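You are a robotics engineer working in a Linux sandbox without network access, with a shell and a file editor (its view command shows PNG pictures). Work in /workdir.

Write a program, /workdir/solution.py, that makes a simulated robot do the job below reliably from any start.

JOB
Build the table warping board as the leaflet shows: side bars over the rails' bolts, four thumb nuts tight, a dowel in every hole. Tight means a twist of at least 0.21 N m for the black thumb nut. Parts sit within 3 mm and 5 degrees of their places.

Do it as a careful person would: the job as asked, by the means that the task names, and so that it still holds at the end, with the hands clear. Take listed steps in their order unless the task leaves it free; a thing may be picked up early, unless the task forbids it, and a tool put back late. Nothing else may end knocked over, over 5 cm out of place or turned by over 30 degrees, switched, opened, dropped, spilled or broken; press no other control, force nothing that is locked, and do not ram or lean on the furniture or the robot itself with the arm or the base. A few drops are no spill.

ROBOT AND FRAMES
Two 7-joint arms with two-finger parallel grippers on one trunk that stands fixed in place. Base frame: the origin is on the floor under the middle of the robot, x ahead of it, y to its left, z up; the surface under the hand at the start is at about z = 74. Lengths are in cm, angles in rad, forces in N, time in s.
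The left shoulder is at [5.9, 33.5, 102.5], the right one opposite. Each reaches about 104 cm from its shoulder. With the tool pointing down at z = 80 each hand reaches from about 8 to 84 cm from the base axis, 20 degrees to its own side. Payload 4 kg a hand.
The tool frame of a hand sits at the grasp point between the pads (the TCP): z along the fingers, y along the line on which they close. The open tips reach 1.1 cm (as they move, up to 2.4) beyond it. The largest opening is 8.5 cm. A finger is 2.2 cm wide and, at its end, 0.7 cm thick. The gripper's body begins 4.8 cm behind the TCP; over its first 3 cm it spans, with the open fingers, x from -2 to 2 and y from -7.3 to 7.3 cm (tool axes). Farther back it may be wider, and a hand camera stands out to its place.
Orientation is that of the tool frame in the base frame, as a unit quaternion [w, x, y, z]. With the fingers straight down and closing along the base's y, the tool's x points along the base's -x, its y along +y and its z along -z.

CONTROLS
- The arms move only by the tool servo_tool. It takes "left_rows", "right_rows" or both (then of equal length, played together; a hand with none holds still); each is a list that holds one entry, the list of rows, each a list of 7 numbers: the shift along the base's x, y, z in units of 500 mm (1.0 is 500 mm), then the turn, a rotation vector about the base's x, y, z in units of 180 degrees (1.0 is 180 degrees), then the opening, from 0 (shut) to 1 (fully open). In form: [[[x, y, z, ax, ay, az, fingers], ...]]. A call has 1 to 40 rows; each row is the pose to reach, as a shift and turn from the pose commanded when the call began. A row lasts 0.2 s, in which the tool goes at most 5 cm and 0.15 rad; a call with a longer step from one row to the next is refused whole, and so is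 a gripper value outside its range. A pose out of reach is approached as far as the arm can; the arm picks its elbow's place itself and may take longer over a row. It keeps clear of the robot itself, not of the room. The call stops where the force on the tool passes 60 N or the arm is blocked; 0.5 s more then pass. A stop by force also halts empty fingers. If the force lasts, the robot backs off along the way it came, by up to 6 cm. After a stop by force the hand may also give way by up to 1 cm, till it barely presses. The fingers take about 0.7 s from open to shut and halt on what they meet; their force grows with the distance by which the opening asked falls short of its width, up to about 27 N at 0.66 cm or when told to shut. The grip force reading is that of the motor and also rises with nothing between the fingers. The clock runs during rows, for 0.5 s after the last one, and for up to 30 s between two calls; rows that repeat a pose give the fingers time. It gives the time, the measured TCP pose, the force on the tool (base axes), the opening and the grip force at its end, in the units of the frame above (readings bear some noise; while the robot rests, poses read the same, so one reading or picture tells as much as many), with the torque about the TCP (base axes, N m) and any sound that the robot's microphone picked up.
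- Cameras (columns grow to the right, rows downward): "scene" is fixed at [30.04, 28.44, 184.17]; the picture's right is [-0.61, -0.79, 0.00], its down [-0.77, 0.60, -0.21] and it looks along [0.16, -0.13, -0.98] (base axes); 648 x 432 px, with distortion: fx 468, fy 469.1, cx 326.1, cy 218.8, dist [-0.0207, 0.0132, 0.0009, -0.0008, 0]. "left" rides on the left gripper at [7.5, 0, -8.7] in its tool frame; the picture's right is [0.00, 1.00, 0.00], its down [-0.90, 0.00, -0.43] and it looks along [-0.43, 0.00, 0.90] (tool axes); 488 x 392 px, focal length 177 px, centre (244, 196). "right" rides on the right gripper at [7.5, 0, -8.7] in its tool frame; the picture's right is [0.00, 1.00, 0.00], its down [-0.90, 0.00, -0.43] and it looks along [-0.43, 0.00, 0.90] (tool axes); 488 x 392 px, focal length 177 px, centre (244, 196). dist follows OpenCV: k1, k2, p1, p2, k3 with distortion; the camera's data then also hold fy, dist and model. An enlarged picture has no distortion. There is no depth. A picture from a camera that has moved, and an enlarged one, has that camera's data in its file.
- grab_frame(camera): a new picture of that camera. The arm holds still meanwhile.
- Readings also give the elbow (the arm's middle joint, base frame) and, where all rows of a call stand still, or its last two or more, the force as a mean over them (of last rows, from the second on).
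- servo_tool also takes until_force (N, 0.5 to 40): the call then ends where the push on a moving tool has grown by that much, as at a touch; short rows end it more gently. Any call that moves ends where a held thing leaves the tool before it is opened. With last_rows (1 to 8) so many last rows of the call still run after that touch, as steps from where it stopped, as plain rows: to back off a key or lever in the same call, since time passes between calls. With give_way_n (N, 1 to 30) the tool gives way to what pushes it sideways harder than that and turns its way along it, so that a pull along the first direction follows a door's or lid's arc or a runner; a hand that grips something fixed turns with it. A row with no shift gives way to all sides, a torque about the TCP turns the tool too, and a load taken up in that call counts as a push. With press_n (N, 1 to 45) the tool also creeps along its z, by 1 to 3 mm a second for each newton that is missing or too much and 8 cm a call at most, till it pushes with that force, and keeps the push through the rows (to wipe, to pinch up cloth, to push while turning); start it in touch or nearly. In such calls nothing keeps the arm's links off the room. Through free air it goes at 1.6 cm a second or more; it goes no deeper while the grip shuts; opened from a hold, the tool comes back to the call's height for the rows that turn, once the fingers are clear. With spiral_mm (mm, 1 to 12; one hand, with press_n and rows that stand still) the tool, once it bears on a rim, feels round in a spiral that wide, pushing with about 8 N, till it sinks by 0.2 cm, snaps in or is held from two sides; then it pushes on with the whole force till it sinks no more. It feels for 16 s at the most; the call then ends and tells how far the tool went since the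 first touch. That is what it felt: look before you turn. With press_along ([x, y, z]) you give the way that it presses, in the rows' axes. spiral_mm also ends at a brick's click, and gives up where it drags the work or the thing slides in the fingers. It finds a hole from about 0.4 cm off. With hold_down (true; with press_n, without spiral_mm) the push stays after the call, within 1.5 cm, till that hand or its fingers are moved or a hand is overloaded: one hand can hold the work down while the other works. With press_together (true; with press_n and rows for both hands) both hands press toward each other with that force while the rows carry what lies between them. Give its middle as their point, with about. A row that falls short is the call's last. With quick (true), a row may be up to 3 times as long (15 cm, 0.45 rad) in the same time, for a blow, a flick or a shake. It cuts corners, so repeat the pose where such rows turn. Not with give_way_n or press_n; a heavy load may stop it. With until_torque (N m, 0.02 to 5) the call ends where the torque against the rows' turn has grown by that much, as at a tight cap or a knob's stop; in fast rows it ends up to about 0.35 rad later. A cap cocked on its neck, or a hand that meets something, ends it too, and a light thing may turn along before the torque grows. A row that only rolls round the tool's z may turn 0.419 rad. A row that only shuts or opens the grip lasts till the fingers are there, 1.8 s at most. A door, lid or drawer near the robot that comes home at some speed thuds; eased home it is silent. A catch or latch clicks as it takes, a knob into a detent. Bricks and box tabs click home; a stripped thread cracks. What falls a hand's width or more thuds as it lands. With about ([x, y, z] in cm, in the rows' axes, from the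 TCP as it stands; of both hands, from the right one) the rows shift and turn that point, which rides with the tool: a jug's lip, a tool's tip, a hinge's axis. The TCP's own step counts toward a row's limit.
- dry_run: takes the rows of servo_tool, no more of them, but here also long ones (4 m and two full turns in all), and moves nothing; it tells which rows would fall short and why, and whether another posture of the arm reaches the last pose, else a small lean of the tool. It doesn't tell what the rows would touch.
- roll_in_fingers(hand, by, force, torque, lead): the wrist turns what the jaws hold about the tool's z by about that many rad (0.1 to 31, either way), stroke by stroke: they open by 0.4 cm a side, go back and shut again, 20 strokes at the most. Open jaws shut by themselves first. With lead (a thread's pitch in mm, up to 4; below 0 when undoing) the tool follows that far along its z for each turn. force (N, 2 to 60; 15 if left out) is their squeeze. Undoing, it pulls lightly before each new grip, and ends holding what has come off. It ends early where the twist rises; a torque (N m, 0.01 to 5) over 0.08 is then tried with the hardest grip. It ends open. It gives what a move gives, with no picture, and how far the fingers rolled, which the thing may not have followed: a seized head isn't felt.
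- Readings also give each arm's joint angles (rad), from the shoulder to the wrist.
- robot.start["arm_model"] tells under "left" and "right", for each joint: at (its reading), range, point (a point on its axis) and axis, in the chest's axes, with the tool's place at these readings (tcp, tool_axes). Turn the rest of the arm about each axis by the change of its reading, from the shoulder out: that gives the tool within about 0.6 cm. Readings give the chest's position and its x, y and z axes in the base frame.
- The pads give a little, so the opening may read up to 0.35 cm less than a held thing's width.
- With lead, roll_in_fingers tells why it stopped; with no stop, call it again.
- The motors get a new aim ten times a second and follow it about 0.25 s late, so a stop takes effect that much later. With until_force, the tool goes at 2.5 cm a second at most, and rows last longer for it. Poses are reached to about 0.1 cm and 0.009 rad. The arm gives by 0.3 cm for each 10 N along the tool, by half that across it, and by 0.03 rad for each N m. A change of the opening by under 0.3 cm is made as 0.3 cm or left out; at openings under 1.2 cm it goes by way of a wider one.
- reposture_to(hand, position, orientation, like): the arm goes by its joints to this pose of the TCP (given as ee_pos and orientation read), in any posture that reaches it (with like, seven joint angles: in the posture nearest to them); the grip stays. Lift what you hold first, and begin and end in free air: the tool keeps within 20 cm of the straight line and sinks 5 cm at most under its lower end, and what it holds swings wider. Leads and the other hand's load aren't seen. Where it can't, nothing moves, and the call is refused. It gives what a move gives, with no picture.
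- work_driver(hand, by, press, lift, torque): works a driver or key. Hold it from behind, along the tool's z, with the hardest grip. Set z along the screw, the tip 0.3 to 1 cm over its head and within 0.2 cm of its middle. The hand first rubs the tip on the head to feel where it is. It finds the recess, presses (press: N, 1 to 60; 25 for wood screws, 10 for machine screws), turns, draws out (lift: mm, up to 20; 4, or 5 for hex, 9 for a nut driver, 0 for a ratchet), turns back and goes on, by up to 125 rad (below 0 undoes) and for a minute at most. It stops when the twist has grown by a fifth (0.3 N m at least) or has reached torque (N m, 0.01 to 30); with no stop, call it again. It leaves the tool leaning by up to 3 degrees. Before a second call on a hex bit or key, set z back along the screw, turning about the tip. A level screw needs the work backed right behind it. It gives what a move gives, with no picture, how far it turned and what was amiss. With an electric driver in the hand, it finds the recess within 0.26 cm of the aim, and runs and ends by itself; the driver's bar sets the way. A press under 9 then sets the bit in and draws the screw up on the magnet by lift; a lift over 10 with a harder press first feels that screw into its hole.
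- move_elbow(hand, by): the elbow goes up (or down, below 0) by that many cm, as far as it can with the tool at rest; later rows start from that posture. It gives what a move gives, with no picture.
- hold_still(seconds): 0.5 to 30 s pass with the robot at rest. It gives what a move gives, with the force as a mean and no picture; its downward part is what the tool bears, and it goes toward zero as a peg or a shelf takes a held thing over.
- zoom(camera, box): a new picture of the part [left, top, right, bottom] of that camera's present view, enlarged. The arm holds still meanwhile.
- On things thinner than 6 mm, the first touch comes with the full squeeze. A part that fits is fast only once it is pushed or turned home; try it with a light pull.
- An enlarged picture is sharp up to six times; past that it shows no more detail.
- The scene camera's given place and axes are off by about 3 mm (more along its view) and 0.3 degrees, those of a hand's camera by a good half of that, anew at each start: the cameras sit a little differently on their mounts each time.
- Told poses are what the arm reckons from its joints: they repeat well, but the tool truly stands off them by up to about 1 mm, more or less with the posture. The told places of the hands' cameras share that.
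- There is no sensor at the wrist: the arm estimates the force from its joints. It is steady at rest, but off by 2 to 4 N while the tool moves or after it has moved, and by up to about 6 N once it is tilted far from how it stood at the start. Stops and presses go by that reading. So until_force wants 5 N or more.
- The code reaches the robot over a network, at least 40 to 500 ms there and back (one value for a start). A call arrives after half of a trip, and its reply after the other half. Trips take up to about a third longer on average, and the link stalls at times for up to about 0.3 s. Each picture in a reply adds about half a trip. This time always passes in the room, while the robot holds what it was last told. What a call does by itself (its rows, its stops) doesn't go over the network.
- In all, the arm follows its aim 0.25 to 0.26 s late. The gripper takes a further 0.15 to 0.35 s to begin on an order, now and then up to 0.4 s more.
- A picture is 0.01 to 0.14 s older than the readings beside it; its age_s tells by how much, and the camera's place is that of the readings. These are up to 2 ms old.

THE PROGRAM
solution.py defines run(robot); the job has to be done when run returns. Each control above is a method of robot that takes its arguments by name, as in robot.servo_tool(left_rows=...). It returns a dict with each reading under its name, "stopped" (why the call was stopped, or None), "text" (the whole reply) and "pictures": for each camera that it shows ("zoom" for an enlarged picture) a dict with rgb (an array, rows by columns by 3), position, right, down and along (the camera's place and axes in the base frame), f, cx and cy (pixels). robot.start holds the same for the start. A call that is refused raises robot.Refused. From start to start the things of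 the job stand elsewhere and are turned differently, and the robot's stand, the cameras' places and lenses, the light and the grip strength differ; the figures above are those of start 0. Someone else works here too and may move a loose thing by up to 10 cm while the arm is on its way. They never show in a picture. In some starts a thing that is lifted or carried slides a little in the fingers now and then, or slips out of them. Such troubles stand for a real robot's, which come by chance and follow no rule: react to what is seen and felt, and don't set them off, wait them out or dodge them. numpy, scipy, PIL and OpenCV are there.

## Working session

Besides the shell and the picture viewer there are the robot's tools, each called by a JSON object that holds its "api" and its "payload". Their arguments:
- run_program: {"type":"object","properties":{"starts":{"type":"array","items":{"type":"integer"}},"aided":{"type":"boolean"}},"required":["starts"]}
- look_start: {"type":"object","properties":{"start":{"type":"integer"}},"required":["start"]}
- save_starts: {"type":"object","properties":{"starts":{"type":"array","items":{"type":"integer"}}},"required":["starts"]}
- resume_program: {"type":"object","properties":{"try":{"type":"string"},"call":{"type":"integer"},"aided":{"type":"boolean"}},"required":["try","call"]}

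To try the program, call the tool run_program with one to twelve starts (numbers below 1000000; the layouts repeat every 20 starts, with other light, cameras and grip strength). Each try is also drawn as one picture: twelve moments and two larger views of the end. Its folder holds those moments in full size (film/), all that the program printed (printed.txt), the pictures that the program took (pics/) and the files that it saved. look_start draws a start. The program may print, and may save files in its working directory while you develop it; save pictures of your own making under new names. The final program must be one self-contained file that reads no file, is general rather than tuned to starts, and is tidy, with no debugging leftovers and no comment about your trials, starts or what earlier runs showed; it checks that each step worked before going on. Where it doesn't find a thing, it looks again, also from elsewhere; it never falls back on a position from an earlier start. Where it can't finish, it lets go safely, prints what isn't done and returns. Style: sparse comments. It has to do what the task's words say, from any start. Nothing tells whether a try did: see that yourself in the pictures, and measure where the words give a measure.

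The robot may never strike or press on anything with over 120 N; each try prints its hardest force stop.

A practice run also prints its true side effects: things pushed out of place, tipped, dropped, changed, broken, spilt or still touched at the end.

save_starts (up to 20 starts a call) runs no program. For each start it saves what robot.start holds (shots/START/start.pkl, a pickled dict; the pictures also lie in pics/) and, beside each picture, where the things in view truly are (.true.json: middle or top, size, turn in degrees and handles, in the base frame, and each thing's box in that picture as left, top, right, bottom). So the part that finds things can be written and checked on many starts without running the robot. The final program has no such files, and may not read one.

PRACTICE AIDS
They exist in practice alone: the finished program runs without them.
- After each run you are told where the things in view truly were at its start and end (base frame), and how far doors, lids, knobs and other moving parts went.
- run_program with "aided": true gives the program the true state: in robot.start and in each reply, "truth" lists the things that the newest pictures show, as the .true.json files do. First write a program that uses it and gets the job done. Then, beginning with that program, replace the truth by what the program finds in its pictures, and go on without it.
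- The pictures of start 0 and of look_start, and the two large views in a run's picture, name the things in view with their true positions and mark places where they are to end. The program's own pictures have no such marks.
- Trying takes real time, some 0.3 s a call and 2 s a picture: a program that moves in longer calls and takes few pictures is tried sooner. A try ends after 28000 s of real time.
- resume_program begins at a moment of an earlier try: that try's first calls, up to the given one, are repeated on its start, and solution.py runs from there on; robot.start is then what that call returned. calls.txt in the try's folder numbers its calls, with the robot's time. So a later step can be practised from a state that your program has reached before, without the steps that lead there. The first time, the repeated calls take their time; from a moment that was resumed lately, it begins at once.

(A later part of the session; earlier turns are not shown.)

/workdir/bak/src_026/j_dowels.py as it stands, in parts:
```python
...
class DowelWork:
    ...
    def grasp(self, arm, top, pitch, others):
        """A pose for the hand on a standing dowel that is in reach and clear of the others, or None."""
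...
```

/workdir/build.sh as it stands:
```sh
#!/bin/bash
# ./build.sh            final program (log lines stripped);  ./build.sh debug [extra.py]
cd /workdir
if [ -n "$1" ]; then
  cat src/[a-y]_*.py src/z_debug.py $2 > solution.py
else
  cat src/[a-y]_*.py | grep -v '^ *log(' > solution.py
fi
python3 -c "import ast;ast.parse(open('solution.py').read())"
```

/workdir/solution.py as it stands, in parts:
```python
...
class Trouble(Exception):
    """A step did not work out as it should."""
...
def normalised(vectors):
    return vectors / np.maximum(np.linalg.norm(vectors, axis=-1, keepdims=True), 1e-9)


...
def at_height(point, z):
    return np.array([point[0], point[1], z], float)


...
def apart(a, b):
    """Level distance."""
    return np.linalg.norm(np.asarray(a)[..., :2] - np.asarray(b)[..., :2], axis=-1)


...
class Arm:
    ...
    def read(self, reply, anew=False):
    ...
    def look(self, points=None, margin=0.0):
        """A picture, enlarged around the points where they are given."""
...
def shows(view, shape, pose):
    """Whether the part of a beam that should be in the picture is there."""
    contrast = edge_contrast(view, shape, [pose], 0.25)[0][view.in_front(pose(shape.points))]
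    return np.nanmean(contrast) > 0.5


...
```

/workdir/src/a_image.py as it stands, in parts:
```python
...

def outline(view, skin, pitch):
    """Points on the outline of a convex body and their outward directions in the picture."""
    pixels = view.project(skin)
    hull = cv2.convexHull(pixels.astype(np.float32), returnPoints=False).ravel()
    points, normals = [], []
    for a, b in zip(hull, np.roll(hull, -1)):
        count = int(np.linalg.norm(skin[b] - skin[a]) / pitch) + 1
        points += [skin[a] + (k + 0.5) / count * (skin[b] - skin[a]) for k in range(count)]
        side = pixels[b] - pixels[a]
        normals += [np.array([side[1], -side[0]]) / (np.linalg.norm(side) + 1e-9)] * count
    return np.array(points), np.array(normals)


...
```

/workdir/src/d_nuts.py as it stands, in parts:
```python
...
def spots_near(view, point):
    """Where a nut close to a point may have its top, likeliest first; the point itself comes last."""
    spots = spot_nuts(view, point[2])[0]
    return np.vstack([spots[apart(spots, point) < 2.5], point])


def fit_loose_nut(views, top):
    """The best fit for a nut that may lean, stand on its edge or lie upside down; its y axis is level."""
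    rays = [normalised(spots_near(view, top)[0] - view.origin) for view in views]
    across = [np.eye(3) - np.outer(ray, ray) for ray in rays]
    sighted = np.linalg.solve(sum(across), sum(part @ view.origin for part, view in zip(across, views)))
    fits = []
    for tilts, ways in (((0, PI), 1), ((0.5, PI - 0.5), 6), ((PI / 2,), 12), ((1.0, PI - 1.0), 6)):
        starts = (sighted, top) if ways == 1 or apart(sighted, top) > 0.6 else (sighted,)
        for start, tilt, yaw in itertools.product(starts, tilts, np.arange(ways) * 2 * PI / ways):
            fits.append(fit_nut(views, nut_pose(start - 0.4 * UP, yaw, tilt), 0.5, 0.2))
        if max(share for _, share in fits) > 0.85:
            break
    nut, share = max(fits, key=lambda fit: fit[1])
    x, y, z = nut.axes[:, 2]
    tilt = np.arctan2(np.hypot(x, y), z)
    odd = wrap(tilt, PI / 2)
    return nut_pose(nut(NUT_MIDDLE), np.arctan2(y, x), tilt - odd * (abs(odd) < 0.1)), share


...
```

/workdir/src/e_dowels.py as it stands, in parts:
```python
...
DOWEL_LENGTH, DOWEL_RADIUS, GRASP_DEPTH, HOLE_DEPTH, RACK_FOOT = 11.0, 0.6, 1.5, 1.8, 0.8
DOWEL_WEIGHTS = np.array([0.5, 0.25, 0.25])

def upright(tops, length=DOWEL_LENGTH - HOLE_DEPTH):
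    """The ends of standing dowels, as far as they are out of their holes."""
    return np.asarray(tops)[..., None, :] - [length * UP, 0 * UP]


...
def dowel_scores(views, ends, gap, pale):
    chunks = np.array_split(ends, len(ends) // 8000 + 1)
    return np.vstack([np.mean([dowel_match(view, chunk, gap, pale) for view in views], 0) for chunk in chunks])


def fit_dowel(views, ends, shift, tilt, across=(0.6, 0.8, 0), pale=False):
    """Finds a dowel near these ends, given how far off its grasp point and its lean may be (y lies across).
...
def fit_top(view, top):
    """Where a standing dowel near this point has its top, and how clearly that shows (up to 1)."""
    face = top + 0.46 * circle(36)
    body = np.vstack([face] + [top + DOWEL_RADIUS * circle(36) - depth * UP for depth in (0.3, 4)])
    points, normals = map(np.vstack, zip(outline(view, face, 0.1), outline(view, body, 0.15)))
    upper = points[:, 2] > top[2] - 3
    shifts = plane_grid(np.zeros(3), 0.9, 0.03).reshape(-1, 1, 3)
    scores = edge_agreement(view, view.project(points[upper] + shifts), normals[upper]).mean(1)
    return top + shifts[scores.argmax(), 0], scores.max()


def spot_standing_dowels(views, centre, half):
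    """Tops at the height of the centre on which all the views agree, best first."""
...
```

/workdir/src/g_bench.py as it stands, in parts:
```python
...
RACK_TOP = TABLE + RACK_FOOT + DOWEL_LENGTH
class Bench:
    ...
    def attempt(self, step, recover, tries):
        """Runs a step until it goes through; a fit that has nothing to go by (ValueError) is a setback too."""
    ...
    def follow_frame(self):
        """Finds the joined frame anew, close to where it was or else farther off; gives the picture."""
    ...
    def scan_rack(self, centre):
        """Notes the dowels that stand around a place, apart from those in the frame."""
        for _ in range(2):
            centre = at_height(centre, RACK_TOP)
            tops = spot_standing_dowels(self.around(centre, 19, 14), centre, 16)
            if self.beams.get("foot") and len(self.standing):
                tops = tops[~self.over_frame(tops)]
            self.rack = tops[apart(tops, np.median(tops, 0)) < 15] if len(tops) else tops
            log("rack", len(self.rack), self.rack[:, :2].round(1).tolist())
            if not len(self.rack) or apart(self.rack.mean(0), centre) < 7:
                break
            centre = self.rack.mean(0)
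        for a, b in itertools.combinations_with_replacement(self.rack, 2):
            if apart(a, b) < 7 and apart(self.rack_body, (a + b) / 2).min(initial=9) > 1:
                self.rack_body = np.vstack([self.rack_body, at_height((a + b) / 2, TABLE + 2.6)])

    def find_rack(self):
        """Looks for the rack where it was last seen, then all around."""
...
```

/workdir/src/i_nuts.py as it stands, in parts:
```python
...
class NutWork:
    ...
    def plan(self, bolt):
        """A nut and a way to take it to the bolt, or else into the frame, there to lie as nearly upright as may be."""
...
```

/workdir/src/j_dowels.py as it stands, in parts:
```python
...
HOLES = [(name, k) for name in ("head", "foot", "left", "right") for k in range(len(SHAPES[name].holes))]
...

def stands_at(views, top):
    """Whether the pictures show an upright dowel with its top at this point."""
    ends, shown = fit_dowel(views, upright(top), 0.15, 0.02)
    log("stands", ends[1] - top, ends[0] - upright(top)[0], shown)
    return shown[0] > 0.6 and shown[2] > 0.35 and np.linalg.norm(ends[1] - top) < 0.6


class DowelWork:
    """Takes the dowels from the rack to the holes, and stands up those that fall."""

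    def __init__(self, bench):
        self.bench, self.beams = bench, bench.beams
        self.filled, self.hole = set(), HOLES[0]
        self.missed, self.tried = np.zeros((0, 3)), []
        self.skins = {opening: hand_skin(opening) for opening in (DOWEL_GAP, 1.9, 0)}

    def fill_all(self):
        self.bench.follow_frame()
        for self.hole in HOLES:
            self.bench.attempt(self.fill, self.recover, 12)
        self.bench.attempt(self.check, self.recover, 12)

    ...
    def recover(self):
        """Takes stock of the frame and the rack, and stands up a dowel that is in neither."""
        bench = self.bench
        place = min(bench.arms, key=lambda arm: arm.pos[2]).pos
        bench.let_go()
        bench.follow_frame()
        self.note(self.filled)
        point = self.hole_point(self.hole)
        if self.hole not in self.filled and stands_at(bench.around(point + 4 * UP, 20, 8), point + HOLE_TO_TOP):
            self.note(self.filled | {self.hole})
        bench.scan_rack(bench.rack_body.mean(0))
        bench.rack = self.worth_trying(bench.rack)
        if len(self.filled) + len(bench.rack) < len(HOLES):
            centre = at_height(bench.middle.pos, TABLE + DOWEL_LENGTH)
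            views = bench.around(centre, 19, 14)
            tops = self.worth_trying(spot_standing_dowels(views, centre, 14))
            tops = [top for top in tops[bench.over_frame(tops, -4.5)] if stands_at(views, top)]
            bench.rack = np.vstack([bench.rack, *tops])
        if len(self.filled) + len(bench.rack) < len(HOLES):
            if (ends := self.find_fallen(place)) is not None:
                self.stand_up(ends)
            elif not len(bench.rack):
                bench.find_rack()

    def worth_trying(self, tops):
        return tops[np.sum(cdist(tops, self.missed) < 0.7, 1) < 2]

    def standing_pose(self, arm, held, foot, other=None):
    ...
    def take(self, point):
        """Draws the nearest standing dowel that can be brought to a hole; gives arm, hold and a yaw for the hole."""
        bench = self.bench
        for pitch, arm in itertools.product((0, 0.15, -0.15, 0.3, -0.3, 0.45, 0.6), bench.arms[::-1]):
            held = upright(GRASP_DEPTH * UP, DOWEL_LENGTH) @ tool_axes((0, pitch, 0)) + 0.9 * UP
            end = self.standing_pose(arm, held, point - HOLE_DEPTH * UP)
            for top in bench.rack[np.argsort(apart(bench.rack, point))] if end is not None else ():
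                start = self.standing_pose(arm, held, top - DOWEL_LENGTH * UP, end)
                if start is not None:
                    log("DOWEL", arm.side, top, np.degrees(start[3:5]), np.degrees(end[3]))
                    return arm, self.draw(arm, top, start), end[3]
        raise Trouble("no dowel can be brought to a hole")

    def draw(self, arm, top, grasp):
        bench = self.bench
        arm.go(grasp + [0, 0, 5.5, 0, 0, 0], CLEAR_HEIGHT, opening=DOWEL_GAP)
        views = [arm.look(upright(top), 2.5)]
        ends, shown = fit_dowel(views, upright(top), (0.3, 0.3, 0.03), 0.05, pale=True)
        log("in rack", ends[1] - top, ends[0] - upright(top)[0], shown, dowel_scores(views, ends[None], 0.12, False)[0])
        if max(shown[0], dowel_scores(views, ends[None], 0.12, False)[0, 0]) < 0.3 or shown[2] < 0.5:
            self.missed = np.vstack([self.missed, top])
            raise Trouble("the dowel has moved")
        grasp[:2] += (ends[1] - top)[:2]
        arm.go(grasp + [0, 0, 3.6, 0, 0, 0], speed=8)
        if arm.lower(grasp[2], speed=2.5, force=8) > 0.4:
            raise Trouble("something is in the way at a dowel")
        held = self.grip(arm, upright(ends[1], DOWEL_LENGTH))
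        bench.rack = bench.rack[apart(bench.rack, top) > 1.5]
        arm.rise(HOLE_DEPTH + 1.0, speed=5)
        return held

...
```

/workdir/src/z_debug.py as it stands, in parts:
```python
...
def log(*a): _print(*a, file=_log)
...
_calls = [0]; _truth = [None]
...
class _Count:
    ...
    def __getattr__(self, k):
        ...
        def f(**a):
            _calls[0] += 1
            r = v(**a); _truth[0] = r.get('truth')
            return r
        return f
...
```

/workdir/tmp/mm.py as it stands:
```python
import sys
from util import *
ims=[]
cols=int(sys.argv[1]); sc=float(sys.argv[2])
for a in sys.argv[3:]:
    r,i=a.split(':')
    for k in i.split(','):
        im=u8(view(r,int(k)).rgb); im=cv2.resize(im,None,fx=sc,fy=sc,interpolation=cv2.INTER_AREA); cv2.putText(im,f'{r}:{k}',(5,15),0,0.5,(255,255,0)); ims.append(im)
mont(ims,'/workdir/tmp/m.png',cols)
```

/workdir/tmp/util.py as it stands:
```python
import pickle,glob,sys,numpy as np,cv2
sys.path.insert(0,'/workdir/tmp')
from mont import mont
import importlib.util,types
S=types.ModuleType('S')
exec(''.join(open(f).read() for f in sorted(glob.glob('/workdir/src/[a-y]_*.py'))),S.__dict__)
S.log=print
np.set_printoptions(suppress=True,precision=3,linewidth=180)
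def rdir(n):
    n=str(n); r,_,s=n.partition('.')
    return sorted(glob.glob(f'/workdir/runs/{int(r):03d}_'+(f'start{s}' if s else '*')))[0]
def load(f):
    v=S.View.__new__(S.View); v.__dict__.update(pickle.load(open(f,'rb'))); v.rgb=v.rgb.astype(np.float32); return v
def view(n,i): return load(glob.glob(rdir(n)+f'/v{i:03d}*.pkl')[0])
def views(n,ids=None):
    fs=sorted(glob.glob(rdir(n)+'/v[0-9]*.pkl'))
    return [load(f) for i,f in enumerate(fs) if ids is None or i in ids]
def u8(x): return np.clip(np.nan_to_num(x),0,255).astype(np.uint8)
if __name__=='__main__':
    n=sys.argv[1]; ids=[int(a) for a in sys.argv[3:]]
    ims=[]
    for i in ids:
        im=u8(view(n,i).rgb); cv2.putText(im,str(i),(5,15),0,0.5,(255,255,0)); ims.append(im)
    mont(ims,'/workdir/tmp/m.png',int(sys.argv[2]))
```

View /workdir/tmp/m.png

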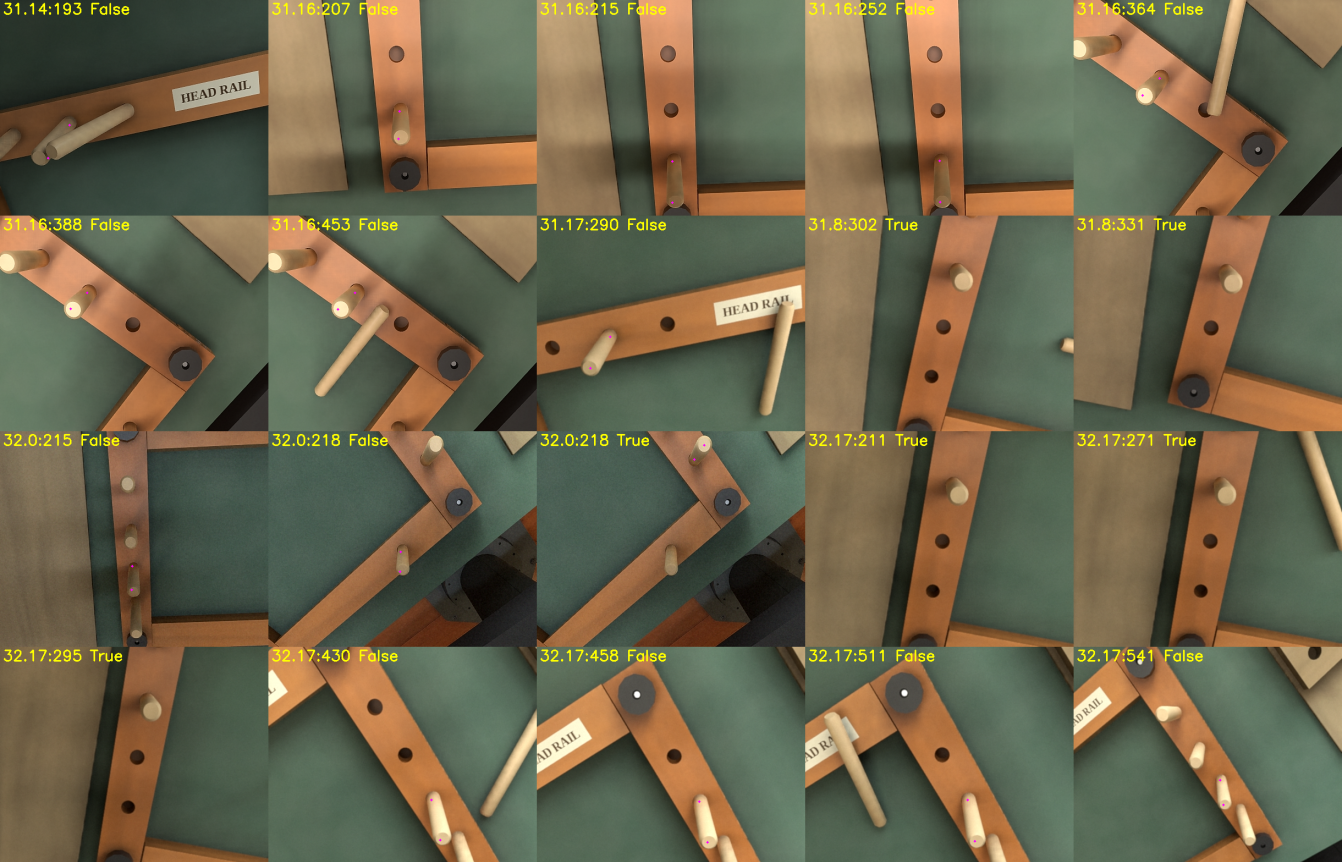

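```bash
cd /workdir && python3 - <<'EOF'
def sub(f, a, b, n=1):
    s = open(f).read()
    assert s.count(a) == n, (f, a, s.count(a))
    open(f, 'w').write(s.replace(a, b))
sub('src/a_image.py', '''def outline(''', '''def meeting_point(views, points):
    """Where the lines of sight through these points, one for each view, come closest."""
    rays = [normalised(point - view.origin) for view, point in zip(views, points)]
    across = [1.0001 * np.eye(3) - np.outer(ray, ray) for ray in rays]
    return np.linalg.solve(sum(across), sum(part @ point for part, point in zip(across, points)))


def outline(''')
sub('src/d_nuts.py', '''    rays = [normalised(spots_near(view, top)[0] - view.origin) for view in views]
    across = [np.eye(3) - np.outer(ray, ray) for ray in rays]
    sighted = np.linalg.solve(sum(across), sum(part @ view.origin for part, view in zip(across, views)))
    fits = []
''', '''    sighted, fits = meeting_point(views, [spots_near(view, top)[0] for view in views]), []
''')
sub('src/e_dowels.py', '''has its top, and how clearly that shows (up to 1)."""''', '''has its top; None if no top shows."""''')
sub('src/e_dowels.py', '''    return top + shifts[scores.argmax(), 0], scores.max()
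''', '''    log("top", shifts[scores.argmax(), 0], scores.max().round(2))
    return top + shifts[scores.argmax(), 0] if scores.max() > 0.55 else None


def stands_at(views, top):
    """Whether most of the pictures show an upright dowel with its top at this point."""
    seen = [(view, found) for view in views if (found := fit_top(view, top)) is not None]
    log("stands", len(seen), len(views), seen and meeting_point(*zip(*seen)) - top)
    return len(seen) > len(views) / 2 and np.linalg.norm(meeting_point(*zip(*seen)) - top) < 0.75
''')
s = open('src/j_dowels.py').read()
a, b = s.index('def stands_at('), s.index('class DowelWork')
open('src/j_dowels.py', 'w').write(s[:a] + s[b:])
sub('src/j_dowels.py', '''        bench.rack = self.worth_trying(bench.rack)
        if len(self.filled) + len(bench.rack) < len(HOLES):
''', '''        if self.lacking():
''')
sub('src/j_dowels.py', '''            tops = self.worth_trying(spot_standing_dowels(views, centre, 14))
''', '''            tops = spot_standing_dowels(views, centre, 14)
''')
sub('src/j_dowels.py', '''        if len(self.filled) + len(bench.rack) < len(HOLES):
            if (ends''', '''        if self.lacking():
            if (ends''')
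sub('src/j_dowels.py', '''    def worth_trying(self, tops):
        return tops[np.sum(cdist(tops, self.missed) < 0.7, 1) < 2]
''', '''    def doubts(self):
        """How often each of the standing dowels has not been there at a close look."""
        return np.sum(cdist(self.bench.rack, self.missed) < 0.7, 1)

    def lacking(self):
        return len(self.filled) + np.sum(self.doubts() < 2) < len(HOLES)
''')
sub('src/j_dowels.py', '''        bench = self.bench
        for pitch, arm in itertools.product((0, 0.15''', '''        bench = self.bench
        tops = bench.rack[np.argsort(apart(bench.rack, point) + 100 * (self.doubts() // 2))]
        for pitch, arm in itertools.product((0, 0.15''')
sub('src/j_dowels.py', '''            for top in bench.rack[np.argsort(apart(bench.rack, point))] if end is not None else ():
''', '''            for top in tops if end is not None else ():
''')
sub('src/j_dowels.py', '''        views = [arm.look(upright(top), 2.5)]
        ends, shown = fit_dowel(views, upright(top), (0.3, 0.3, 0.03), 0.05, pale=True)
        log("in rack", ends[1] - top, ends[0] - upright(top)[0], shown, dowel_scores(views, ends[None], 0.12, False)[0])
        if max(shown[0], dowel_scores(views, ends[None], 0.12, False)[0, 0]) < 0.3 or shown[2] < 0.5:
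            self.missed = np.vstack([self.missed, top])
            raise Trouble("the dowel has moved")
        grasp[:2] += (ends[1] - top)[:2]
''', '''        found = fit_top(arm.look(upright(top), 2.5), top)
        if found is None:
            self.missed = np.vstack([self.missed, top])
            raise Trouble("the dowel is not where it was")
        grasp[:3] += found - top
''')
sub('src/j_dowels.py', "upright(ends[1], DOWEL_LENGTH))", "upright(found, DOWEL_LENGTH))")
sub('src/j_dowels.py', '''        self.bench.follow_frame()
        for self.hole in HOLES:''', '''        self.bench.attempt(self.bench.follow_frame, self.bench.let_go, 3)
        self.bench.find_rack()
        for self.hole in HOLES:''')
sub('src/g_bench.py', '''        for _ in range(2):
            centre = at_height(centre, RACK_TOP)''', '''        for _ in range(5):
            centre = at_height(centre, RACK_TOP)''')
sub('src/g_bench.py', '''            if not len(self.rack) or apart(self.rack.mean(0), centre) < 7:
                break
''', '''            if not 0 < len(self.rack) < DOWEL_COUNT - len(self.standing) or apart(self.rack.mean(0), centre) < 1:
                break
''')
sub('src/e_dowels.py', "DOWEL_WEIGHTS = np", "DOWEL_COUNT, DOWEL_WEIGHTS = 12, np")
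sub('src/j_dowels.py', "np.sum(self.doubts() < 2) < len(HOLES)", "np.sum(self.doubts() < 2) < DOWEL_COUNT")
EOF
./build.sh && sed -n '/def scan_rack/,/def note_nut/p' solution.py
```

```text
    def scan_rack(self, centre):
        """Notes the dowels that stand around a place, apart from those in the frame."""
        for _ in range(5):
            centre = at_height(centre, RACK_TOP)
            tops = spot_standing_dowels(self.around(centre, 19, 14), centre, 16)
            if self.beams.get("foot") and len(self.standing):
                tops = tops[~self.over_frame(tops)]
            self.rack = tops[apart(tops, np.median(tops, 0)) < 15] if len(tops) else tops
            if not 0 < len(self.rack) < DOWEL_COUNT - len(self.standing) or apart(self.rack.mean(0), centre) < 1:
                break
            centre = self.rack.mean(0)
        for a, b in itertools.combinations_with_replacement(self.rack, 2):
            if apart(a, b) < 7 and apart(self.rack_body, (a + b) / 2).min(initial=9) > 1:
                self.rack_body = np.vstack([self.rack_body, at_height((a + b) / 2, TABLE + 2.6)])

    def find_rack(self):
        """Looks for the rack where it was last seen, then all around."""
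        last = self.rack_body.mean(0) if len(self.rack_body) else LOOKOUTS[2]
        for place in (last, *LOOKOUTS[np.argsort(apart(LOOKOUTS, last))]):
            self.scan_rack(place)
            if len(self.rack):
                return
        raise Trouble("no dowel is to be seen")

    def note_nut(self, top, score=2.0):
```

```bash
cd /workdir && python3 - <<'EOF'
s = open('src/z_debug.py').read()
s = s.replace("            _calls[0] += 1\n", "            _calls[0] += 1\n            if _calls[0] > 1700: raise SystemExit('call cap')\n")
open('src/z_debug.py', 'w').write(s)
EOF
cat > ev <<'EOF'
#!/bin/bash
# event summary
W=${W:-120} ./lg $1 | grep -E 'FORCED|TROUBLE|^to stand|^to lie|^drag|^set down|>>|unwound|spiral|frame False|follow 0|Error|^plan.*\] [-0-9]' | cut -c1-${C:-62} | sed 's/TROUBLE /!/; s/FORCED DROP/DROP/; s/^unwound.*/unwound/; s/^plan.*/relay/; s/^\(to [a-z]*\) .*/\1/; s/^frame False.*/frameF/' | uniq -c | sed 's/^ *1 //; s/^ *//' | tr '\n' ';'; echo
EOF
cp -r src bak/src_041; ./build.sh d
```

```text
(no output)
```

{"api": "run_program", "payload": {"starts": [227,231,302,305], "aided": true}}

```text
start 227: the program ran to its end; ended at 1979 s after 804 calls; force stops 0; side effects: none; picture: runs/041_start227/film.png
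truly, at the start (base frame, cm): head rail middle [52.0, 11.8, 75.7], turned -121.0 degrees; foot rail middle [45.2, 35.9, 76.3], turned -3.0 degrees; side bar middle [45.5, 42.9, 75.8], turned -93.0 degrees; side bar middle [45.2, 52.8, 75.8], turned 95.0 degrees; birch dowel middle [44.5, -15.7, 80.3], turned -90.0 degrees; birch dowel middle [44.5, -20.2, 80.3], turned -90.0 degrees; birch dowel middle [44.5, -24.7, 80.3], turned -90.0 degrees; birch dowel middle [44.5, -29.2, 80.3], turned -90.0 degrees; birch dowel middle [49.0, -15.7, 80.3], turned -90.0 degrees; birch dowel middle [49.0, -20.2, 80.3], turned -90.0 degrees; birch dowel middle [49.0, -24.7, 80.3], turned -90.0 degrees; birch dowel middle [49.0, -29.2, 80.3], turned -90.0 degrees; birch dowel middle [53.5, -15.7, 80.3], turned -90.0 degrees; birch dowel middle [53.5, -20.2, 80.3], turned -90.0 degrees; birch dowel middle [53.5, -24.7, 80.3], turned -90.0 degrees; birch dowel middle [53.5, -29.2, 80.3], turned -90.0 degrees
truly, at the end (base frame, cm): head rail middle [51.9, 10.6, 75.7], turned -90.0 degrees; foot rail middle [27.8, 10.7, 75.7], turned -90.0 degrees; side bar middle [39.8, -5.3, 75.2], turned -90.0 degrees; side bar middle [39.9, 26.7, 75.2], turned 90.0 degrees; birch dowel middle [51.8, 10.6, 80.1], turned -71.0 degrees; birch dowel middle [27.8, 2.7, 80.1], turned -49.0 degrees; birch dowel middle [37.6, 26.6, 80.1], turned -40.0 degrees; birch dowel middle [33.2, -5.3, 80.1], turned -51.0 degrees; birch dowel middle [51.8, 15.6, 80.1], turned -65.0 degrees; birch dowel middle [46.4, 26.6, 80.1], turned -50.0 degrees; birch dowel middle [33.2, 26.6, 80.1], turned -36.0 degrees; birch dowel middle [42.0, -5.3, 80.1], turned -59.0 degrees; birch dowel middle [51.8, 20.6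, 80.1], turned -60.0 degrees; birch dowel middle [42.0, 26.6, 80.1], turned -46.0 degrees; birch dowel middle [37.6, -5.3, 80.1], turned -59.0 degrees; birch dowel middle [46.4, -5.4, 80.1], turned -62.0 degrees

start 231: the program ran to its end; ended at 1844 s after 706 calls; force stops 0; side effects: none; picture: runs/041_start231/film.png
truly, at the start (base frame, cm): head rail middle [50.0, 16.6, 75.7], turned -91.0 degrees; foot rail middle [36.7, 46.0, 76.3], turned -8.0 degrees; side bar middle [37.7, 53.0, 75.8], turned -98.0 degrees; side bar middle [36.0, 60.8, 75.8], turned 81.0 degrees; birch dowel middle [39.5, -5.7, 80.3], turned -90.0 degrees; birch dowel middle [39.5, -10.2, 80.3], turned -90.0 degrees; birch dowel middle [39.5, -14.7, 80.3], turned -90.0 degrees; birch dowel middle [39.5, -19.2, 80.3], turned -90.0 degrees; birch dowel middle [44.0, -5.7, 80.3], turned -90.0 degrees; birch dowel middle [44.0, -10.2, 80.3], turned -90.0 degrees; birch dowel middle [44.0, -14.7, 80.3], turned -90.0 degrees; birch dowel middle [44.0, -19.2, 80.3], turned -90.0 degrees; birch dowel middle [48.5, -5.7, 80.3], turned -90.0 degrees; birch dowel middle [48.5, -10.2, 80.3], turned -90.0 degrees; birch dowel middle [48.5, -14.7, 80.3], turned -90.0 degrees; birch dowel middle [48.5, -19.2, 80.3], turned -90.0 degrees
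truly, at the end (base frame, cm): head rail middle [55.4, 19.9, 75.7], turned -90.0 degrees; foot rail middle [31.4, 20.0, 75.7], turned -91.0 degrees; side bar middle [43.2, 4.0, 75.2], turned -90.0 degrees; side bar middle [43.6, 36.0, 75.2], turned 90.0 degrees; birch dowel middle [55.4, 19.9, 80.1], turned -56.0 degrees; birch dowel middle [31.3, 12.0, 80.1], turned -64.0 degrees; birch dowel middle [41.4, 35.9, 80.1], turned -31.0 degrees; birch dowel middle [41.0, 4.0, 80.1], turned -66.0 degrees; birch dowel middle [55.4, 24.9, 80.1], turned -54.0 degrees; birch dowel middle [45.8, 35.9, 80.1], turned -37.0 degrees; birch dowel middle [37.0, 36.0, 80.1], turned -33.0 degrees; birch dowel middle [36.6, 4.0, 80.1], turned -59.0 degrees; birch dowel middle [55.5, 30.0, 80.1], turned -51.0 degrees; birch dowel middle [50.2, 35.9, 80.1], turned -41.0 degrees; birch dowel middle [49.8, 3.9, 80.1], turned -73.0 degrees; birch dowel middle [45.4, 4.0, 80.1], turned -64.0 degrees

start 302: the program ran to its end; ended at 2762 s after 1307 calls; force stops 0; side effects: none; picture: runs/041_start302/film.png
truly, at the start (base frame, cm): head rail middle [49.5, 16.9, 75.7], turned -94.0 degrees; foot rail middle [40.3, 45.5, 76.3], turned 8.0 degrees; side bar middle [39.3, 52.5, 75.8], turned -82.0 degrees; side bar middle [38.4, 59.4, 75.8], turned -82.0 degrees; birch dowel middle [39.5, -5.7, 80.3], turned -90.0 degrees; birch dowel middle [39.5, -10.2, 80.3], turned -90.0 degrees; birch dowel middle [39.5, -14.7, 80.3], turned -90.0 degrees; birch dowel middle [39.5, -19.2, 80.3], turned -90.0 degrees; birch dowel middle [44.0, -5.7, 80.3], turned -90.0 degrees; birch dowel middle [44.0, -10.2, 80.3], turned -90.0 degrees; birch dowel middle [44.0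, -14.7, 80.3], turned -90.0 degrees; birch dowel middle [44.0, -19.2, 80.3], turned -90.0 degrees; birch dowel middle [48.5, -5.7, 80.3], turned -90.0 degrees; birch dowel middle [48.5, -10.2, 80.3], turned -90.0 degrees; birch dowel middle [48.5, -14.7, 80.3], turned -90.0 degrees; birch dowel middle [48.5, -19.2, 80.3], turned -90.0 degrees
truly, at the end (base frame, cm): head rail middle [54.4, 20.0, 75.7], turned -91.0 degrees; foot rail middle [30.5, 20.1, 75.7], turned -91.0 degrees; side bar middle [42.2, 4.1, 75.2], turned -90.0 degrees; side bar middle [42.6, 36.1, 75.2], turned -90.0 degrees; birch dowel middle [54.3, 20.0, 80.1], turned -56.0 degrees; birch dowel middle [30.3, 12.1, 80.1], turned -63.0 degrees; birch dowel middle [39.5, -14.7, 80.3], turned -90.0 degrees; birch dowel middle [39.5, -19.2, 80.3], turned -90.0 degrees; birch dowel middle [54.4, 25.0, 80.1], turned -54.0 degrees; birch dowel middle [44.0, -14.7, 80.3], turned -90.0 degrees; birch dowel middle [44.0, -19.2, 80.3], turned -90.0 degrees; birch dowel middle [54.5, 30.0, 80.1], turned -59.0 degrees; birch dowel middle [40.4, 36.1, 80.1], turned -40.0 degrees; birch dowel middle [47.6, 30.8, 75.8], turned -8.0 degrees; birch dowel middle [48.5, -19.2, 80.3], turned -90.0 degrees; black thumb nut middle [54.6, 36.0, 77.1], turned -166.0 degrees
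Not done: the dowels (the fallen dowel has moved).

start 305: the program ran to its end; ended at 1684 s after 673 calls; force stops 0; side effects: none; picture: runs/041_start305/film.png
truly, at the start (base frame, cm): head rail middle [50.3, 19.8, 75.7], turned -83.0 degrees; foot rail middle [42.4, 48.9, 76.3], turned -4.0 degrees; side bar middle [42.9, 55.9, 75.8], turned -94.0 degrees; side bar middle [43.3, 62.9, 75.8], turned -94.0 degrees; birch dowel middle [39.5, -5.7, 80.3], turned -90.0 degrees; birch dowel middle [39.5, -10.2, 80.3], turned -90.0 degrees; birch dowel middle [39.5, -14.7, 80.3], turned -90.0 degrees; birch dowel middle [39.5, -19.2, 80.3], turned -90.0 degrees; birch dowel middle [44.0, -5.7, 80.3], turned -90.0 degrees; birch dowel middle [44.0, -10.2, 80.3], turned -90.0 degrees; birch dowel middle [44.0, -14.7, 80.3], turned -90.0 degrees; birch dowel middle [44.0, -19.2, 80.3], turned -90.0 degrees; birch dowel middle [48.5, -5.7, 80.3], turned -90.0 degrees; birch dowel middle [48.5, -10.2, 80.3], turned -90.0 degrees; birch dowel middle [48.5, -14.7, 80.3], turned -90.0 degrees; birch dowel middle [48.5, -19.2, 80.3], turned -90.0 degrees
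truly, at the end (base frame, cm): head rail middle [53.7, 22.9, 75.7], turned -92.0 degrees; foot rail middle [29.7, 23.9, 75.7], turned -92.0 degrees; side bar middle [41.1, 7.4, 75.2], turned -92.0 degrees; side bar middle [42.3, 39.4, 75.2], turned -92.0 degrees; birch dowel middle [53.7, 22.9, 80.1], turned -52.0 degrees; birch dowel middle [29.3, 15.9, 80.1], turned -60.0 degrees; birch dowel middle [40.1, 39.5, 80.1], turned -24.0 degrees; birch dowel middle [38.8, 7.5, 80.1], turned -62.0 degrees; birch dowel middle [53.9, 27.9, 80.1], turned -50.0 degrees; birch dowel middle [44.5, 39.3, 80.1], turned -31.0 degrees; birch dowel middle [35.7, 39.6, 80.1], turned -26.0 degrees; birch dowel middle [43.3, 7.3, 80.1], turned -62.0 degrees; birch dowel middle [54.1, 32.9, 80.1], turned -49.0 degrees; birch dowel middle [48.9, 39.1, 80.1], turned -36.0 degrees; birch dowel middle [47.7, 7.1, 80.1], turned -70.0 degrees; birch dowel middle [34.5, 7.6, 80.1], turned -52.0 degrees
```

```bash
cd /workdir; for s in 227 231 302 305; do echo -n "$s: "; ./ev 041_start$s; done; grep -vE '^  \[' runs/041_start302/log.txt | awk '/^  view/{v=$2; c=$4; next} {print v"/"c": "$0}' | grep -n -m1 -B14 -A62 'TROUBLE the \(load\|dowel\)' | cut -c1-150 | cut -d: -f1- | sed 's/^[0-9]*[-:]//'
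```

```text
227: !the load is not in the fingers;spiral 0.056426937697764856;relay;spiral [-0.06 -0.04 -0.54];2 relay;!the load is not in the fingers;4 relay;
231: relay;frameF;3 relay;unwound;
302: !the load is not in the fingers;spiral -0.027651482179138043;3 relay;!a thumb nut could not be turned (it turns too hard, or;relay;spiral 1.8433340977421722;spiral 1.8376764661153118;spiral 1.9993496918949631;!the dowel does not go into its hole;to lie;set down -0.037254391632473016;to stand;set down -0.04574481281467513;!the left hand fell short (out of reach);to lie;!the fallen dowel has moved;to lie;!the fallen dowel has moved;to lie;!the fallen dowel has moved;unwound;to lie;!the fallen dowel has moved;to lie;!the fallen dowel has moved;unwound;to lie;!the fallen dowel has moved;to lie;!the fallen dowel has moved;to lie;!the fallen dowel has moved;to lie;!the fallen dowel has moved;to lie;!the fallen dowel has moved;to lie;!the fallen dowel has moved;>> Not done: the dowels (the fallen dowel has moved).;
305: 4 relay;
6/19: nut? [ 38.  -24.2  75.8] 2.242263238956509
7/20: nut? [48.78  7.74 75.8 ] 0.7383747494251877
8/21: nut? [ 38.08 -24.32  75.8 ] 2.2511550485376133
8/21: nut? [ 25.08 -22.72  75.8 ] 2.0277773427947974
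8/21: nut? [ 30.88 -15.52  75.8 ] 1.6109612833481253
9/22: nut? [31.83 -4.   75.8 ] 1.6357578571721336
10/25: located right [38.364, 59.316, 74.658] 7.75 0.002
17/39: calib 28 [ 0.06 -0.08  0.09 -0.    0.    0.    0.01  0.08 -0.03 -0.  ] 0.015377776048476134
18/41: located head [49.478, 16.877, 73.989] -94.54 0.001
18/41: site [54.5 20.  74. ] -89.99999999999999
19/43: located head [49.488, 16.915, 73.993] -94.51 0.001
20/45: located foot [40.212, 45.51, 74.588] 7.73 0.002
21/48: shows 1.0
21/48: carry 5 [79.2, 79.2, 79.2, 79.2, 79.2]
21/48: TROUBLE the load is not in the fingers
22/55: located head [49.392, 16.854, 74.03] -93.74 0.001
23/57: shows 1.0
23/57: carry 6 [79.3, 79.3, 79.3, 79.3, 79.3, 79.3]
24/62: held 0.9285714285714286 [ 0.04  0.02 -0.03] 0.0012389974017576987
24/62: settled 4 0.039
24/62: down -0.0012989760656836324
25/73: located head [54.513, 20.079, 73.989] -89.81 0.001
26/75: located foot [40.246, 45.527, 74.59] 7.72 0.001
27/77: shows 1.0
27/77: carry 38 [79.3, 79.3, 79.3, 79.3, 79.3, 82.0, 82.0, 82.0, 82.0, 82.0, 82.0, 82.0, 80.5, 80.5, 80.5, 80.5, 80.5, 80.5, 80.5, 80.5, 80.5, 80.5
28/82: held 0.9615384615384616 [0.04 0.02 0.  ] 0.011020695435823881
28/82: settled 2 0.034
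28/82: down 0.02489784544923168
29/91: frame True [54.49, 20.04, 73.97] -89.86 ('foot', [-0.15, -24.03], -0.07)
30/93: located right [39.339, 52.451, 74.61] 7.73 0.002
31/95: shows 1.0
31/95: carry 32 [79.3, 79.3, 79.3, 79.3, 79.3, 79.3, 79.3, 80.4, 81.9, 81.9, 81.9, 81.9, 81.9, 81.9, 81.9, 81.9, 80.4, 80.4, 80.4, 80.4, 80.4, 80.4
32/101: held 0.9473684210526315 [-0.02  0.02 -0.01] 0.0046110849572680015
32/101: settled 1 0.021
32/101: down 0.02352999390286925
33/109: frame True [54.45, 20.05, 73.97] -89.99 ('foot', [-0.08, -24.03], 0.1) ('right', [15.95, -12.05], -0.17)
34/111: located left [38.368, 59.391, 74.576] 7.72 0.001
35/113: shows 1.0
35/113: carry 20 [79.3, 79.3, 79.3, 79.3, 79.3, 79.3, 79.3, 79.3, 79.3, 79.3, 79.3, 79.3, 82.0, 82.0, 82.0, 82.0, 82.0, 82.0, 82.0, 82.0]
36/118: held 0.9605263157894737 [-0.    0.02  0.02] 0.005390417011191775
36/118: settled 2 0.034
36/118: down 0.6423485178208637
36/118: spiral -0.027651482179138043
37/128: frame True [54.51, 20.02, 74.03] -90.22 ('foot', [0.02, -23.99], 0.18) ('right', [15.96, -12.0], 0.04) ('left', [-15.94, -11.98], -0.03)
37/128: STATE 128
38/130: located right [42.482, 4.095, 73.98] -0.22 0.002
45/147: calib 28 [-0.1  -0.06 -0.26 -0.    0.01  0.    0.08  0.03  0.05  0.  ] 0.023767109479438865
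48/153: tops [0.93 0.89 0.88 0.84 0.79 0.79 0.77 0.75 0.71 0.71 0.66 0.66]
48/153: rack 12 [[39.6, -5.7], [44.0, -5.5], [39.6, -10.3], [44.2, -10.3], [39.6, -14.7], [48.6, -5.5], [44.2, -14.7], [48.6, -10.1], [39.6, -19.3]
48/153: STATE 153
49/156: follow 1 [42.46 20.07 73.9 ] -90.2 0.9428571428571428
49/156: frame True [54.46, 20.04, 73.97] -90.21 ('foot', [0.03, -23.98], 0.09) ('right', [15.97, -11.99], 0.07) ('left', [-15.93, -11.97], -0.01)
50/159: nut 1 [ 37.97 -24.62  75.65] 0.99
51/161: nut 2 [ 37.95 -24.62  75.03] 0.0 0.89
52/162: plan right 4.2 [ 37.95 -24.62  76.84] [283.   0.   0.] 0.0 0.85 218.0 [54.41  4.07 76.4 ] None
53/164: nut 3 [ 0.05 -0.13 -0.04] 0.9504950495049505
53/164: carry 28 [79.0, 79.0, 79.0, 79.0, 79.0, 79.0, 79.0, 79.0, 79.0, 79.0, 79.0, 79.0, 79.0, 79.0, 79.0, 79.0, 81.9, 81.9, 81.9, 83.6, 83.6, 83.
54/171: in hand [ 0.03 -0.    0.01] 0.008 1.0 [-1.66 -1.25  3.71]
54/171: bolt [54.51  3.94 76.4 ] 0.82
54/171: settled 2 0.024
54/171: nut down -0.2835155944254466
55/177: in hand [-0.02  0.    0.04] 0.01 1.0 [-0.02  0.02  2.15]
56/181: nut 1 [54.55  4.07 78.56] 0.79
57/183: nut 2 [54.54  4.1  78.14] 0.004 0.83
57/183: on bolt [0.13 0.02 2.29]
57/183: rolled 5.096 5.1 0 0 [ 0.06 -0.04 -0.07]
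57/183: rolled 5.096 10.2 0 0 [ 0.   -0.06 -0.12]
57/183: rolled 5.096 15.3 0 0 [-0.04 -0.07 -0.28]
57/183: rolled 5.096 20.4 0 0 [-0.04  0.09 -0.38]
57/183: rolled 5.096 25.5 0 0 [ 0.03 -0.   -0.4 ]
57/183: rolled 5.096 30.6 0 0 [-0.02 -0.06 -0.47]
57/183: rolled 5.096 35.7 0 0 [ 0.06  0.07 -0.51]
57/183: rolled 2.88 38.6 1 0 [-0.01 -0.   -0.51]
57/183: rolled 0.384 39.0 2 0 [ 0.02 -0.1  -0.62]
58/206: nut 1 [54.55  4.1  77.97] 0.79
59/208: nut 2 [54.57  4.14 77.57] 0.004 0.79
59/208: on bolt [0.16 0.07 1.72]
```

```bash
cd /workdir && cat > lv <<'EOF'
#!/bin/bash
# log with view/call numbers
grep -vE '^  \[' /workdir/runs/$1/log.txt | awk '/^  view/{v=$2; c=$4; next} {print v"/"c": "$0}' | sed -E 's/([0-9]\.[0-9]{3})[0-9]+/\1/g; s/^(.*carry [0-9]+) .*/\1/' | cut -c1-${W:-140}
EOF
chmod +x lv; ./lv 041_start302 | grep -B14 -A12 'could not be turned'; grep -m1 'could not be turned' runs/041_start302/log.txt; echo ......; ./lv 041_start302 | grep -m1 -B30 -A52 'does not go into' | grep -v carry
```

```text
85/330: bolt [54.9  35.72 76.4 ] 0.81
85/330: settled 3 0.032
85/330: nut down -0.346
86/337: in hand [-0.03 -0.01  0.03] 0.003 1.0 [0.   0.03 2.08]
87/341: nut 1 [54.84 35.71 78.48] 0.82
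88/343: nut 2 [54.8  35.73 77.91] 0.01 0.82
88/343: on bolt [-0.08 -0.1   2.06]
88/343: rolled 5.096 5.1 0 0 [-0.04 -0.   -0.04]
88/343: rolled 5.096 10.2 0 0 [-0.04  0.05 -0.16]
88/343: rolled 5.096 15.3 0 0 [ 0.    0.03 -0.2 ]
88/343: rolled 5.096 20.4 0 0 [ 0.03 -0.01 -0.31]
88/343: rolled 5.096 25.5 0 0 [-0.04  0.05 -0.42]
88/343: rolled 5.096 30.6 0 0 [ 0.09 -0.   -0.4 ]
88/343: rolled 5.096 35.7 0 0 [ 0.03  0.01 -0.57]
88/343: TROUBLE a thumb nut could not be turned (it turns too hard, or the strokes slip, at about 0.29 N m)
89/364: nut? [54.45 35.83 75.8 ] 2.322
89/364: nut? [54.25 14.23 75.8 ] 0.816
89/364: nut? [68.85 23.03 75.8 ] 0.976
89/364: nut? [54.05 10.03 75.8 ] 0.705
91/366: nut? [54.6  35.65 75.8 ] 2.324
92/367: STATE 367
93/369: follow 1 [42.46 19.93 73.94] -91.11 0.914
93/369: frame True [54.43, 19.73, 73.97] -91.25 ('foot', [0.25, -23.93], 0.04) ('right', [16.06, -11.97], 0.59) ('left', [-15.94, -11.99], 0
94/371: nut 1 [54.81 35.78 77.88] 0.79
95/373: nut 2 [54.78 35.79 77.36] 0.024 0.78
95/373: on bolt [0.   0.02 1.51]
95/373: rolled 0.663 0.7 1 0 [ 0.01 -0.09  0.04]
TROUBLE a thumb nut could not be turned (it turns too hard, or the strokes slip, at about 0.29 N m)
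......
132/564: STATE 564
132/564: DOWEL left [ 48.63 -10.12  85.8 ] [134.53   0.  ] 184.294
133/566: top [-0.12 -0.12  0.  ] 0.87
134/573: in hand [ 0.22 -0.02 -0.54] [-0.24 -0.01 -0.53] [1.   0.8  0.77]
135/577: hole [0.02 0.01 0.  ] 1.0
135/577: settled 0 0.041
135/577: dowel down 2.306
136/583: in hand [-0.61 -0.    0.13] [-0.04 -0.01  0.12] [1.   0.77 0.84]
137/587: hole [0.02 0.02 0.  ] 1.0
137/587: settled 2 0.025
137/587: dowel down 2.153
137/587: spiral 1.843
138/596: in hand [-0.34  0.03 -0.47] [-0.05  0.   -0.46] [1.   0.72 0.82]
139/600: hole [-0.01 -0.01  0.  ] 1.0
139/600: settled 4 0.071
139/600: dowel down 2.177
139/600: spiral 1.837
140/611: in hand [-0.5  0.  -0.5] [ 0.15 -0.02 -0.46] [0.98 0.59 0.69]
141/615: hole [-0.03  0.01  0.  ] 1.0
141/615: settled 3 0.072
141/615: dowel down 2.259
141/615: spiral 1.999
141/615: TROUBLE the dowel does not go into its hole
142/629: follow 1 [42.32 20.12 73.91] -90.9 0.842
145/635: top [ 0.9  -0.84  0.  ] 0.44
145/635: top [-0.81  0.84  0.  ] 0.19
145/635: top [-0.57  0.9   0.  ] 0.09
145/635: stands 0 3 []
148/642: tops [0.78 0.77 0.7  0.66 0.66 0.66]
148/642: rack 6 [[39.6, -14.7], [44.2, -14.7], [48.6, -14.7], [48.6, -19.1], [39.6, -19.3], [44.2, -19.1]]
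151/648: tops [0.84 0.83 0.74 0.74 0.73 0.73]
151/648: rack 6 [[39.6, -14.8], [44.2, -14.8], [39.6, -19.2], [48.8, -14.6], [44.2, -19.2], [48.8, -19.2]]
154/655: tops [0.67]
157/661: fallen? [np.float32(1.0), np.float32(0.02)]
160/667: fallen [39.76 36.09 76.98] [50.66 37.59 76.96] [1.   0.98 0.98]
163/673: fallen [39.78 36.05 76.99] [50.68 37.54 76.96] [1.   1.   0.99]
163/673: to lie left 2.8 [42.16 36.37 78.92  3.28  0.    0.  ] [40.88 22.87 76.45  2.06  0.    0.  ]
164/675: lies [0.04 0.02 0.07] [0.04 0.01 0.  ] [1. 1. 1.]
164/675: set down -0.037
167/692: fallen [44.85 15.22 74.57] [39.79 24.99 74.69] [1. 1. 1.]
167/692: to stand right 2.8 [44.67 15.57 76.59  5.19  0.78  0.  ] [40.62 21.21 84.59  5.71 -0.8  -0.  ]
168/696: lies [ 0.13 -0.05 -0.01] [ 0.17 -0.03  0.02] [1. 1. 1.]
168/696: set down -0.045
168/696: STATE 707
168/696: DOWEL left [42.25 20.2  85.  ] [160.01   0.  ] 184.308
169/711: top [-0.09 -0.12  0.  ] 0.93
170/718: in hand [ 0.27 -0.04 -0.45] [-0.26 -0.01 -0.44] [1.   0.82 0.75]
171/722: hole [-0.01 -0.02  0.  ] 1.0
171/722: settled 2 0.039
171/722: dowel down 2.284
172/730: in hand [-0.38  0.04  0.21] [-0.   -0.01  0.2 ] [1.   0.78 0.8 ]
173/734: hole [-0.02  0.03  0.  ] 1.0
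173/734: settled 1 0.047
173/734: dowel down 0.288
173/734: pushed 0.248
174/742: top [0. 0. 0.] 0.88
174/742: stands 1 1 [-0. -0. -0.]
174/742: STATE 742
174/742: DOWEL left [ 48.76 -14.56  85.8 ] [131.85   0.  ] 183.787
175/745: top [-0.24 -0.15  0.  ] 0.88
176/752: in hand [ 0.48 -0.03 -1.06] [-0.59  0.01 -1.  ] [1.   0.8  0.74]
177/756: hole [-0.02  0.02  0.  ] 1.0
177/756: TROUBLE the left hand fell short (out of reach)
178/765: follow 1 [42.28 20.12 73.95] -90.88 0.842
181/771: top [-0.63 -0.84  0.  ] 0.33
181/771: top [-0.18 -0.9   0.  ] 0.19
181/771: top [ 0.12 -0.03  0.  ] 0.18
```

```bash
cd /workdir && for s in 302 305 231 227; do echo $s; W=170 ./lv 041_start$s | grep -E 'frame True' | tail -7 | cut -d' ' -f1,7- | tr -d "()'[]," ; done; ./lv 041_start302 | grep -A24 'fell short' | tail -12; python3 tmp/mm.py 4 0.72 41.302:134,135,136,140,176,200,201,202
```

```text
302
60/211: -90.42 foot 0.18 -24.04 0.1 right 16.09 -11.96 0.76 left -15.97 -11.98 0.49
63/229: -90.59 foot 0.21 -23.98 0.19 right 16.08 -11.96 0.69 left -15.94 -11.97 0.37
66/247: -90.78 foot 0.14 -23.95 0.22 right 16.07 -11.97 0.64 left -15.99 -11.94 0.15
69/265: -91.0 foot 0.22 -24.0 0.28 right 16.06 -11.97 0.58 left -15.96 -12.05 0.38
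80/316: -91.38 foot 0.25 -23.93 0.02 right 16.06 -11.97 0.56 left -15.95 -11.99 0.62
93/369: -91.25 foot 0.25 -23.93 0.04 right 16.06 -11.97 0.59 left -15.94 -11.99 0.58
98/386: -91.06 foot 0.25 -23.93 0.07 right 16.06 -11.97 0.58 left -15.95 -11.99 0.57
305
34/112: -91.43 foot -0.14 -24.03 0.16 right 15.93 -11.95 -0.31
38/129: -91.37 foot -0.15 -24.02 0.06 right 15.94 -11.96 -0.37 left -16.13 -12.0 -0.28
50/157: -91.38 foot -0.14 -24.02 0.09 right 15.94 -11.96 -0.37 left -16.13 -12.0 -0.26
61/211: -91.8 foot -0.04 -23.99 0.09 right 16.0 -11.96 0.06 left -16.1 -11.95 -0.08
62/213: -91.79 foot -0.05 -23.98 0.08 right 15.99 -11.96 0.04 left -16.09 -11.94 -0.07
73/265: -92.07 foot -0.07 -24.0 -0.12 right 15.99 -11.96 0.07 left -16.1 -11.95 -0.19
84/317: -92.06 foot -0.05 -24.0 -0.07 right 16.0 -11.96 0.08 left -16.04 -12.03 0.14
231
36/105: -89.95 foot -0.02 -24.0 -0.05
40/126: -90.02 foot 0.0 -24.0 0.06 right 15.97 -11.95 -0.0
44/146: -89.99 foot 0.03 -23.99 0.04 right 15.99 -11.94 0.03 left -16.03 -12.02 0.1
56/173: -90.0 foot 0.03 -24.0 -0.0 right 16.0 -11.95 -0.0 left -16.04 -12.03 0.1
67/227: -90.26 foot -0.01 -23.98 -0.18 right 16.05 -12.08 0.13 left -16.07 -11.93 -0.01
79/285: -90.65 foot 0.08 -24.01 -0.24 right 16.04 -12.07 0.11 left -15.97 -11.94 0.16
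90/338: -90.52 foot 0.09 -24.02 -0.15 right 16.05 -12.07 0.12 left -15.94 -11.96 0.26
227
68/229: -89.36 foot -0.06 -24.04 -0.05 right 15.93 -12.01 -0.15 left -16.05 -12.04 -0.42
79/284: -89.75 foot -0.23 -24.0 -0.25 right 15.88 -12.02 -0.1 left -16.07 -11.93 -0.43
82/302: -89.97 foot -0.07 -24.0 0.19 right 15.89 -12.02 -0.1 left -15.99 -12.08 -0.19
83/304: -90.04 foot -0.08 -24.0 0.13 right 15.9 -12.04 -0.2 left -15.98 -12.06 -0.16
94/359: -89.59 foot -0.19 -24.0 -0.36 right 15.9 -12.04 -0.19 left -16.04 -11.93 -0.46
103/379: -89.81 foot -0.19 -24.0 -0.35 right 15.89 -12.03 -0.16 left -16.05 -11.93 -0.48
122/466: -89.77 foot -0.17 -24.0 -0.32 right 15.9 -12.03 -0.16 left -16.08 -11.98 -0.18
199/809: fallen [52.77 29.58 77.14] [42.35 32.01 74.57] [1.   0.94 1.  ]
199/809: to lie left 2.8 [50.26 30.17 77.74  2.91  0.    0.  ] [43.74 17.35 75.74  2.06 -0.24  0.  ]
200/811: lies [ 0.06 -0.09  0.08] [ 0.06 -0.08  0.06] [0.07 0.   1.  ]
200/811: TROUBLE the fallen dowel has moved
201/814: follow 1 [42.33 20.12 74.02] -90.87 0.842
204/820: top [-0.57 -0.72  0.  ] 0.33
204/820: top [-0.09 -0.9   0.  ] 0.14
204/820: top [-0.45  0.9   0.  ] 0.13
204/820: stands 0 3 []
207/827: tops [0.79 0.76 0.66 0.65 0.65]
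207/827: rack 5 [[39.6, -14.7], [44.2, -14.7], [48.6, -19.1], [39.6, -19.3], [44.0, -19.3]]
210/833: tops [0.86 0.8  0.76 0.76 0.74]
```

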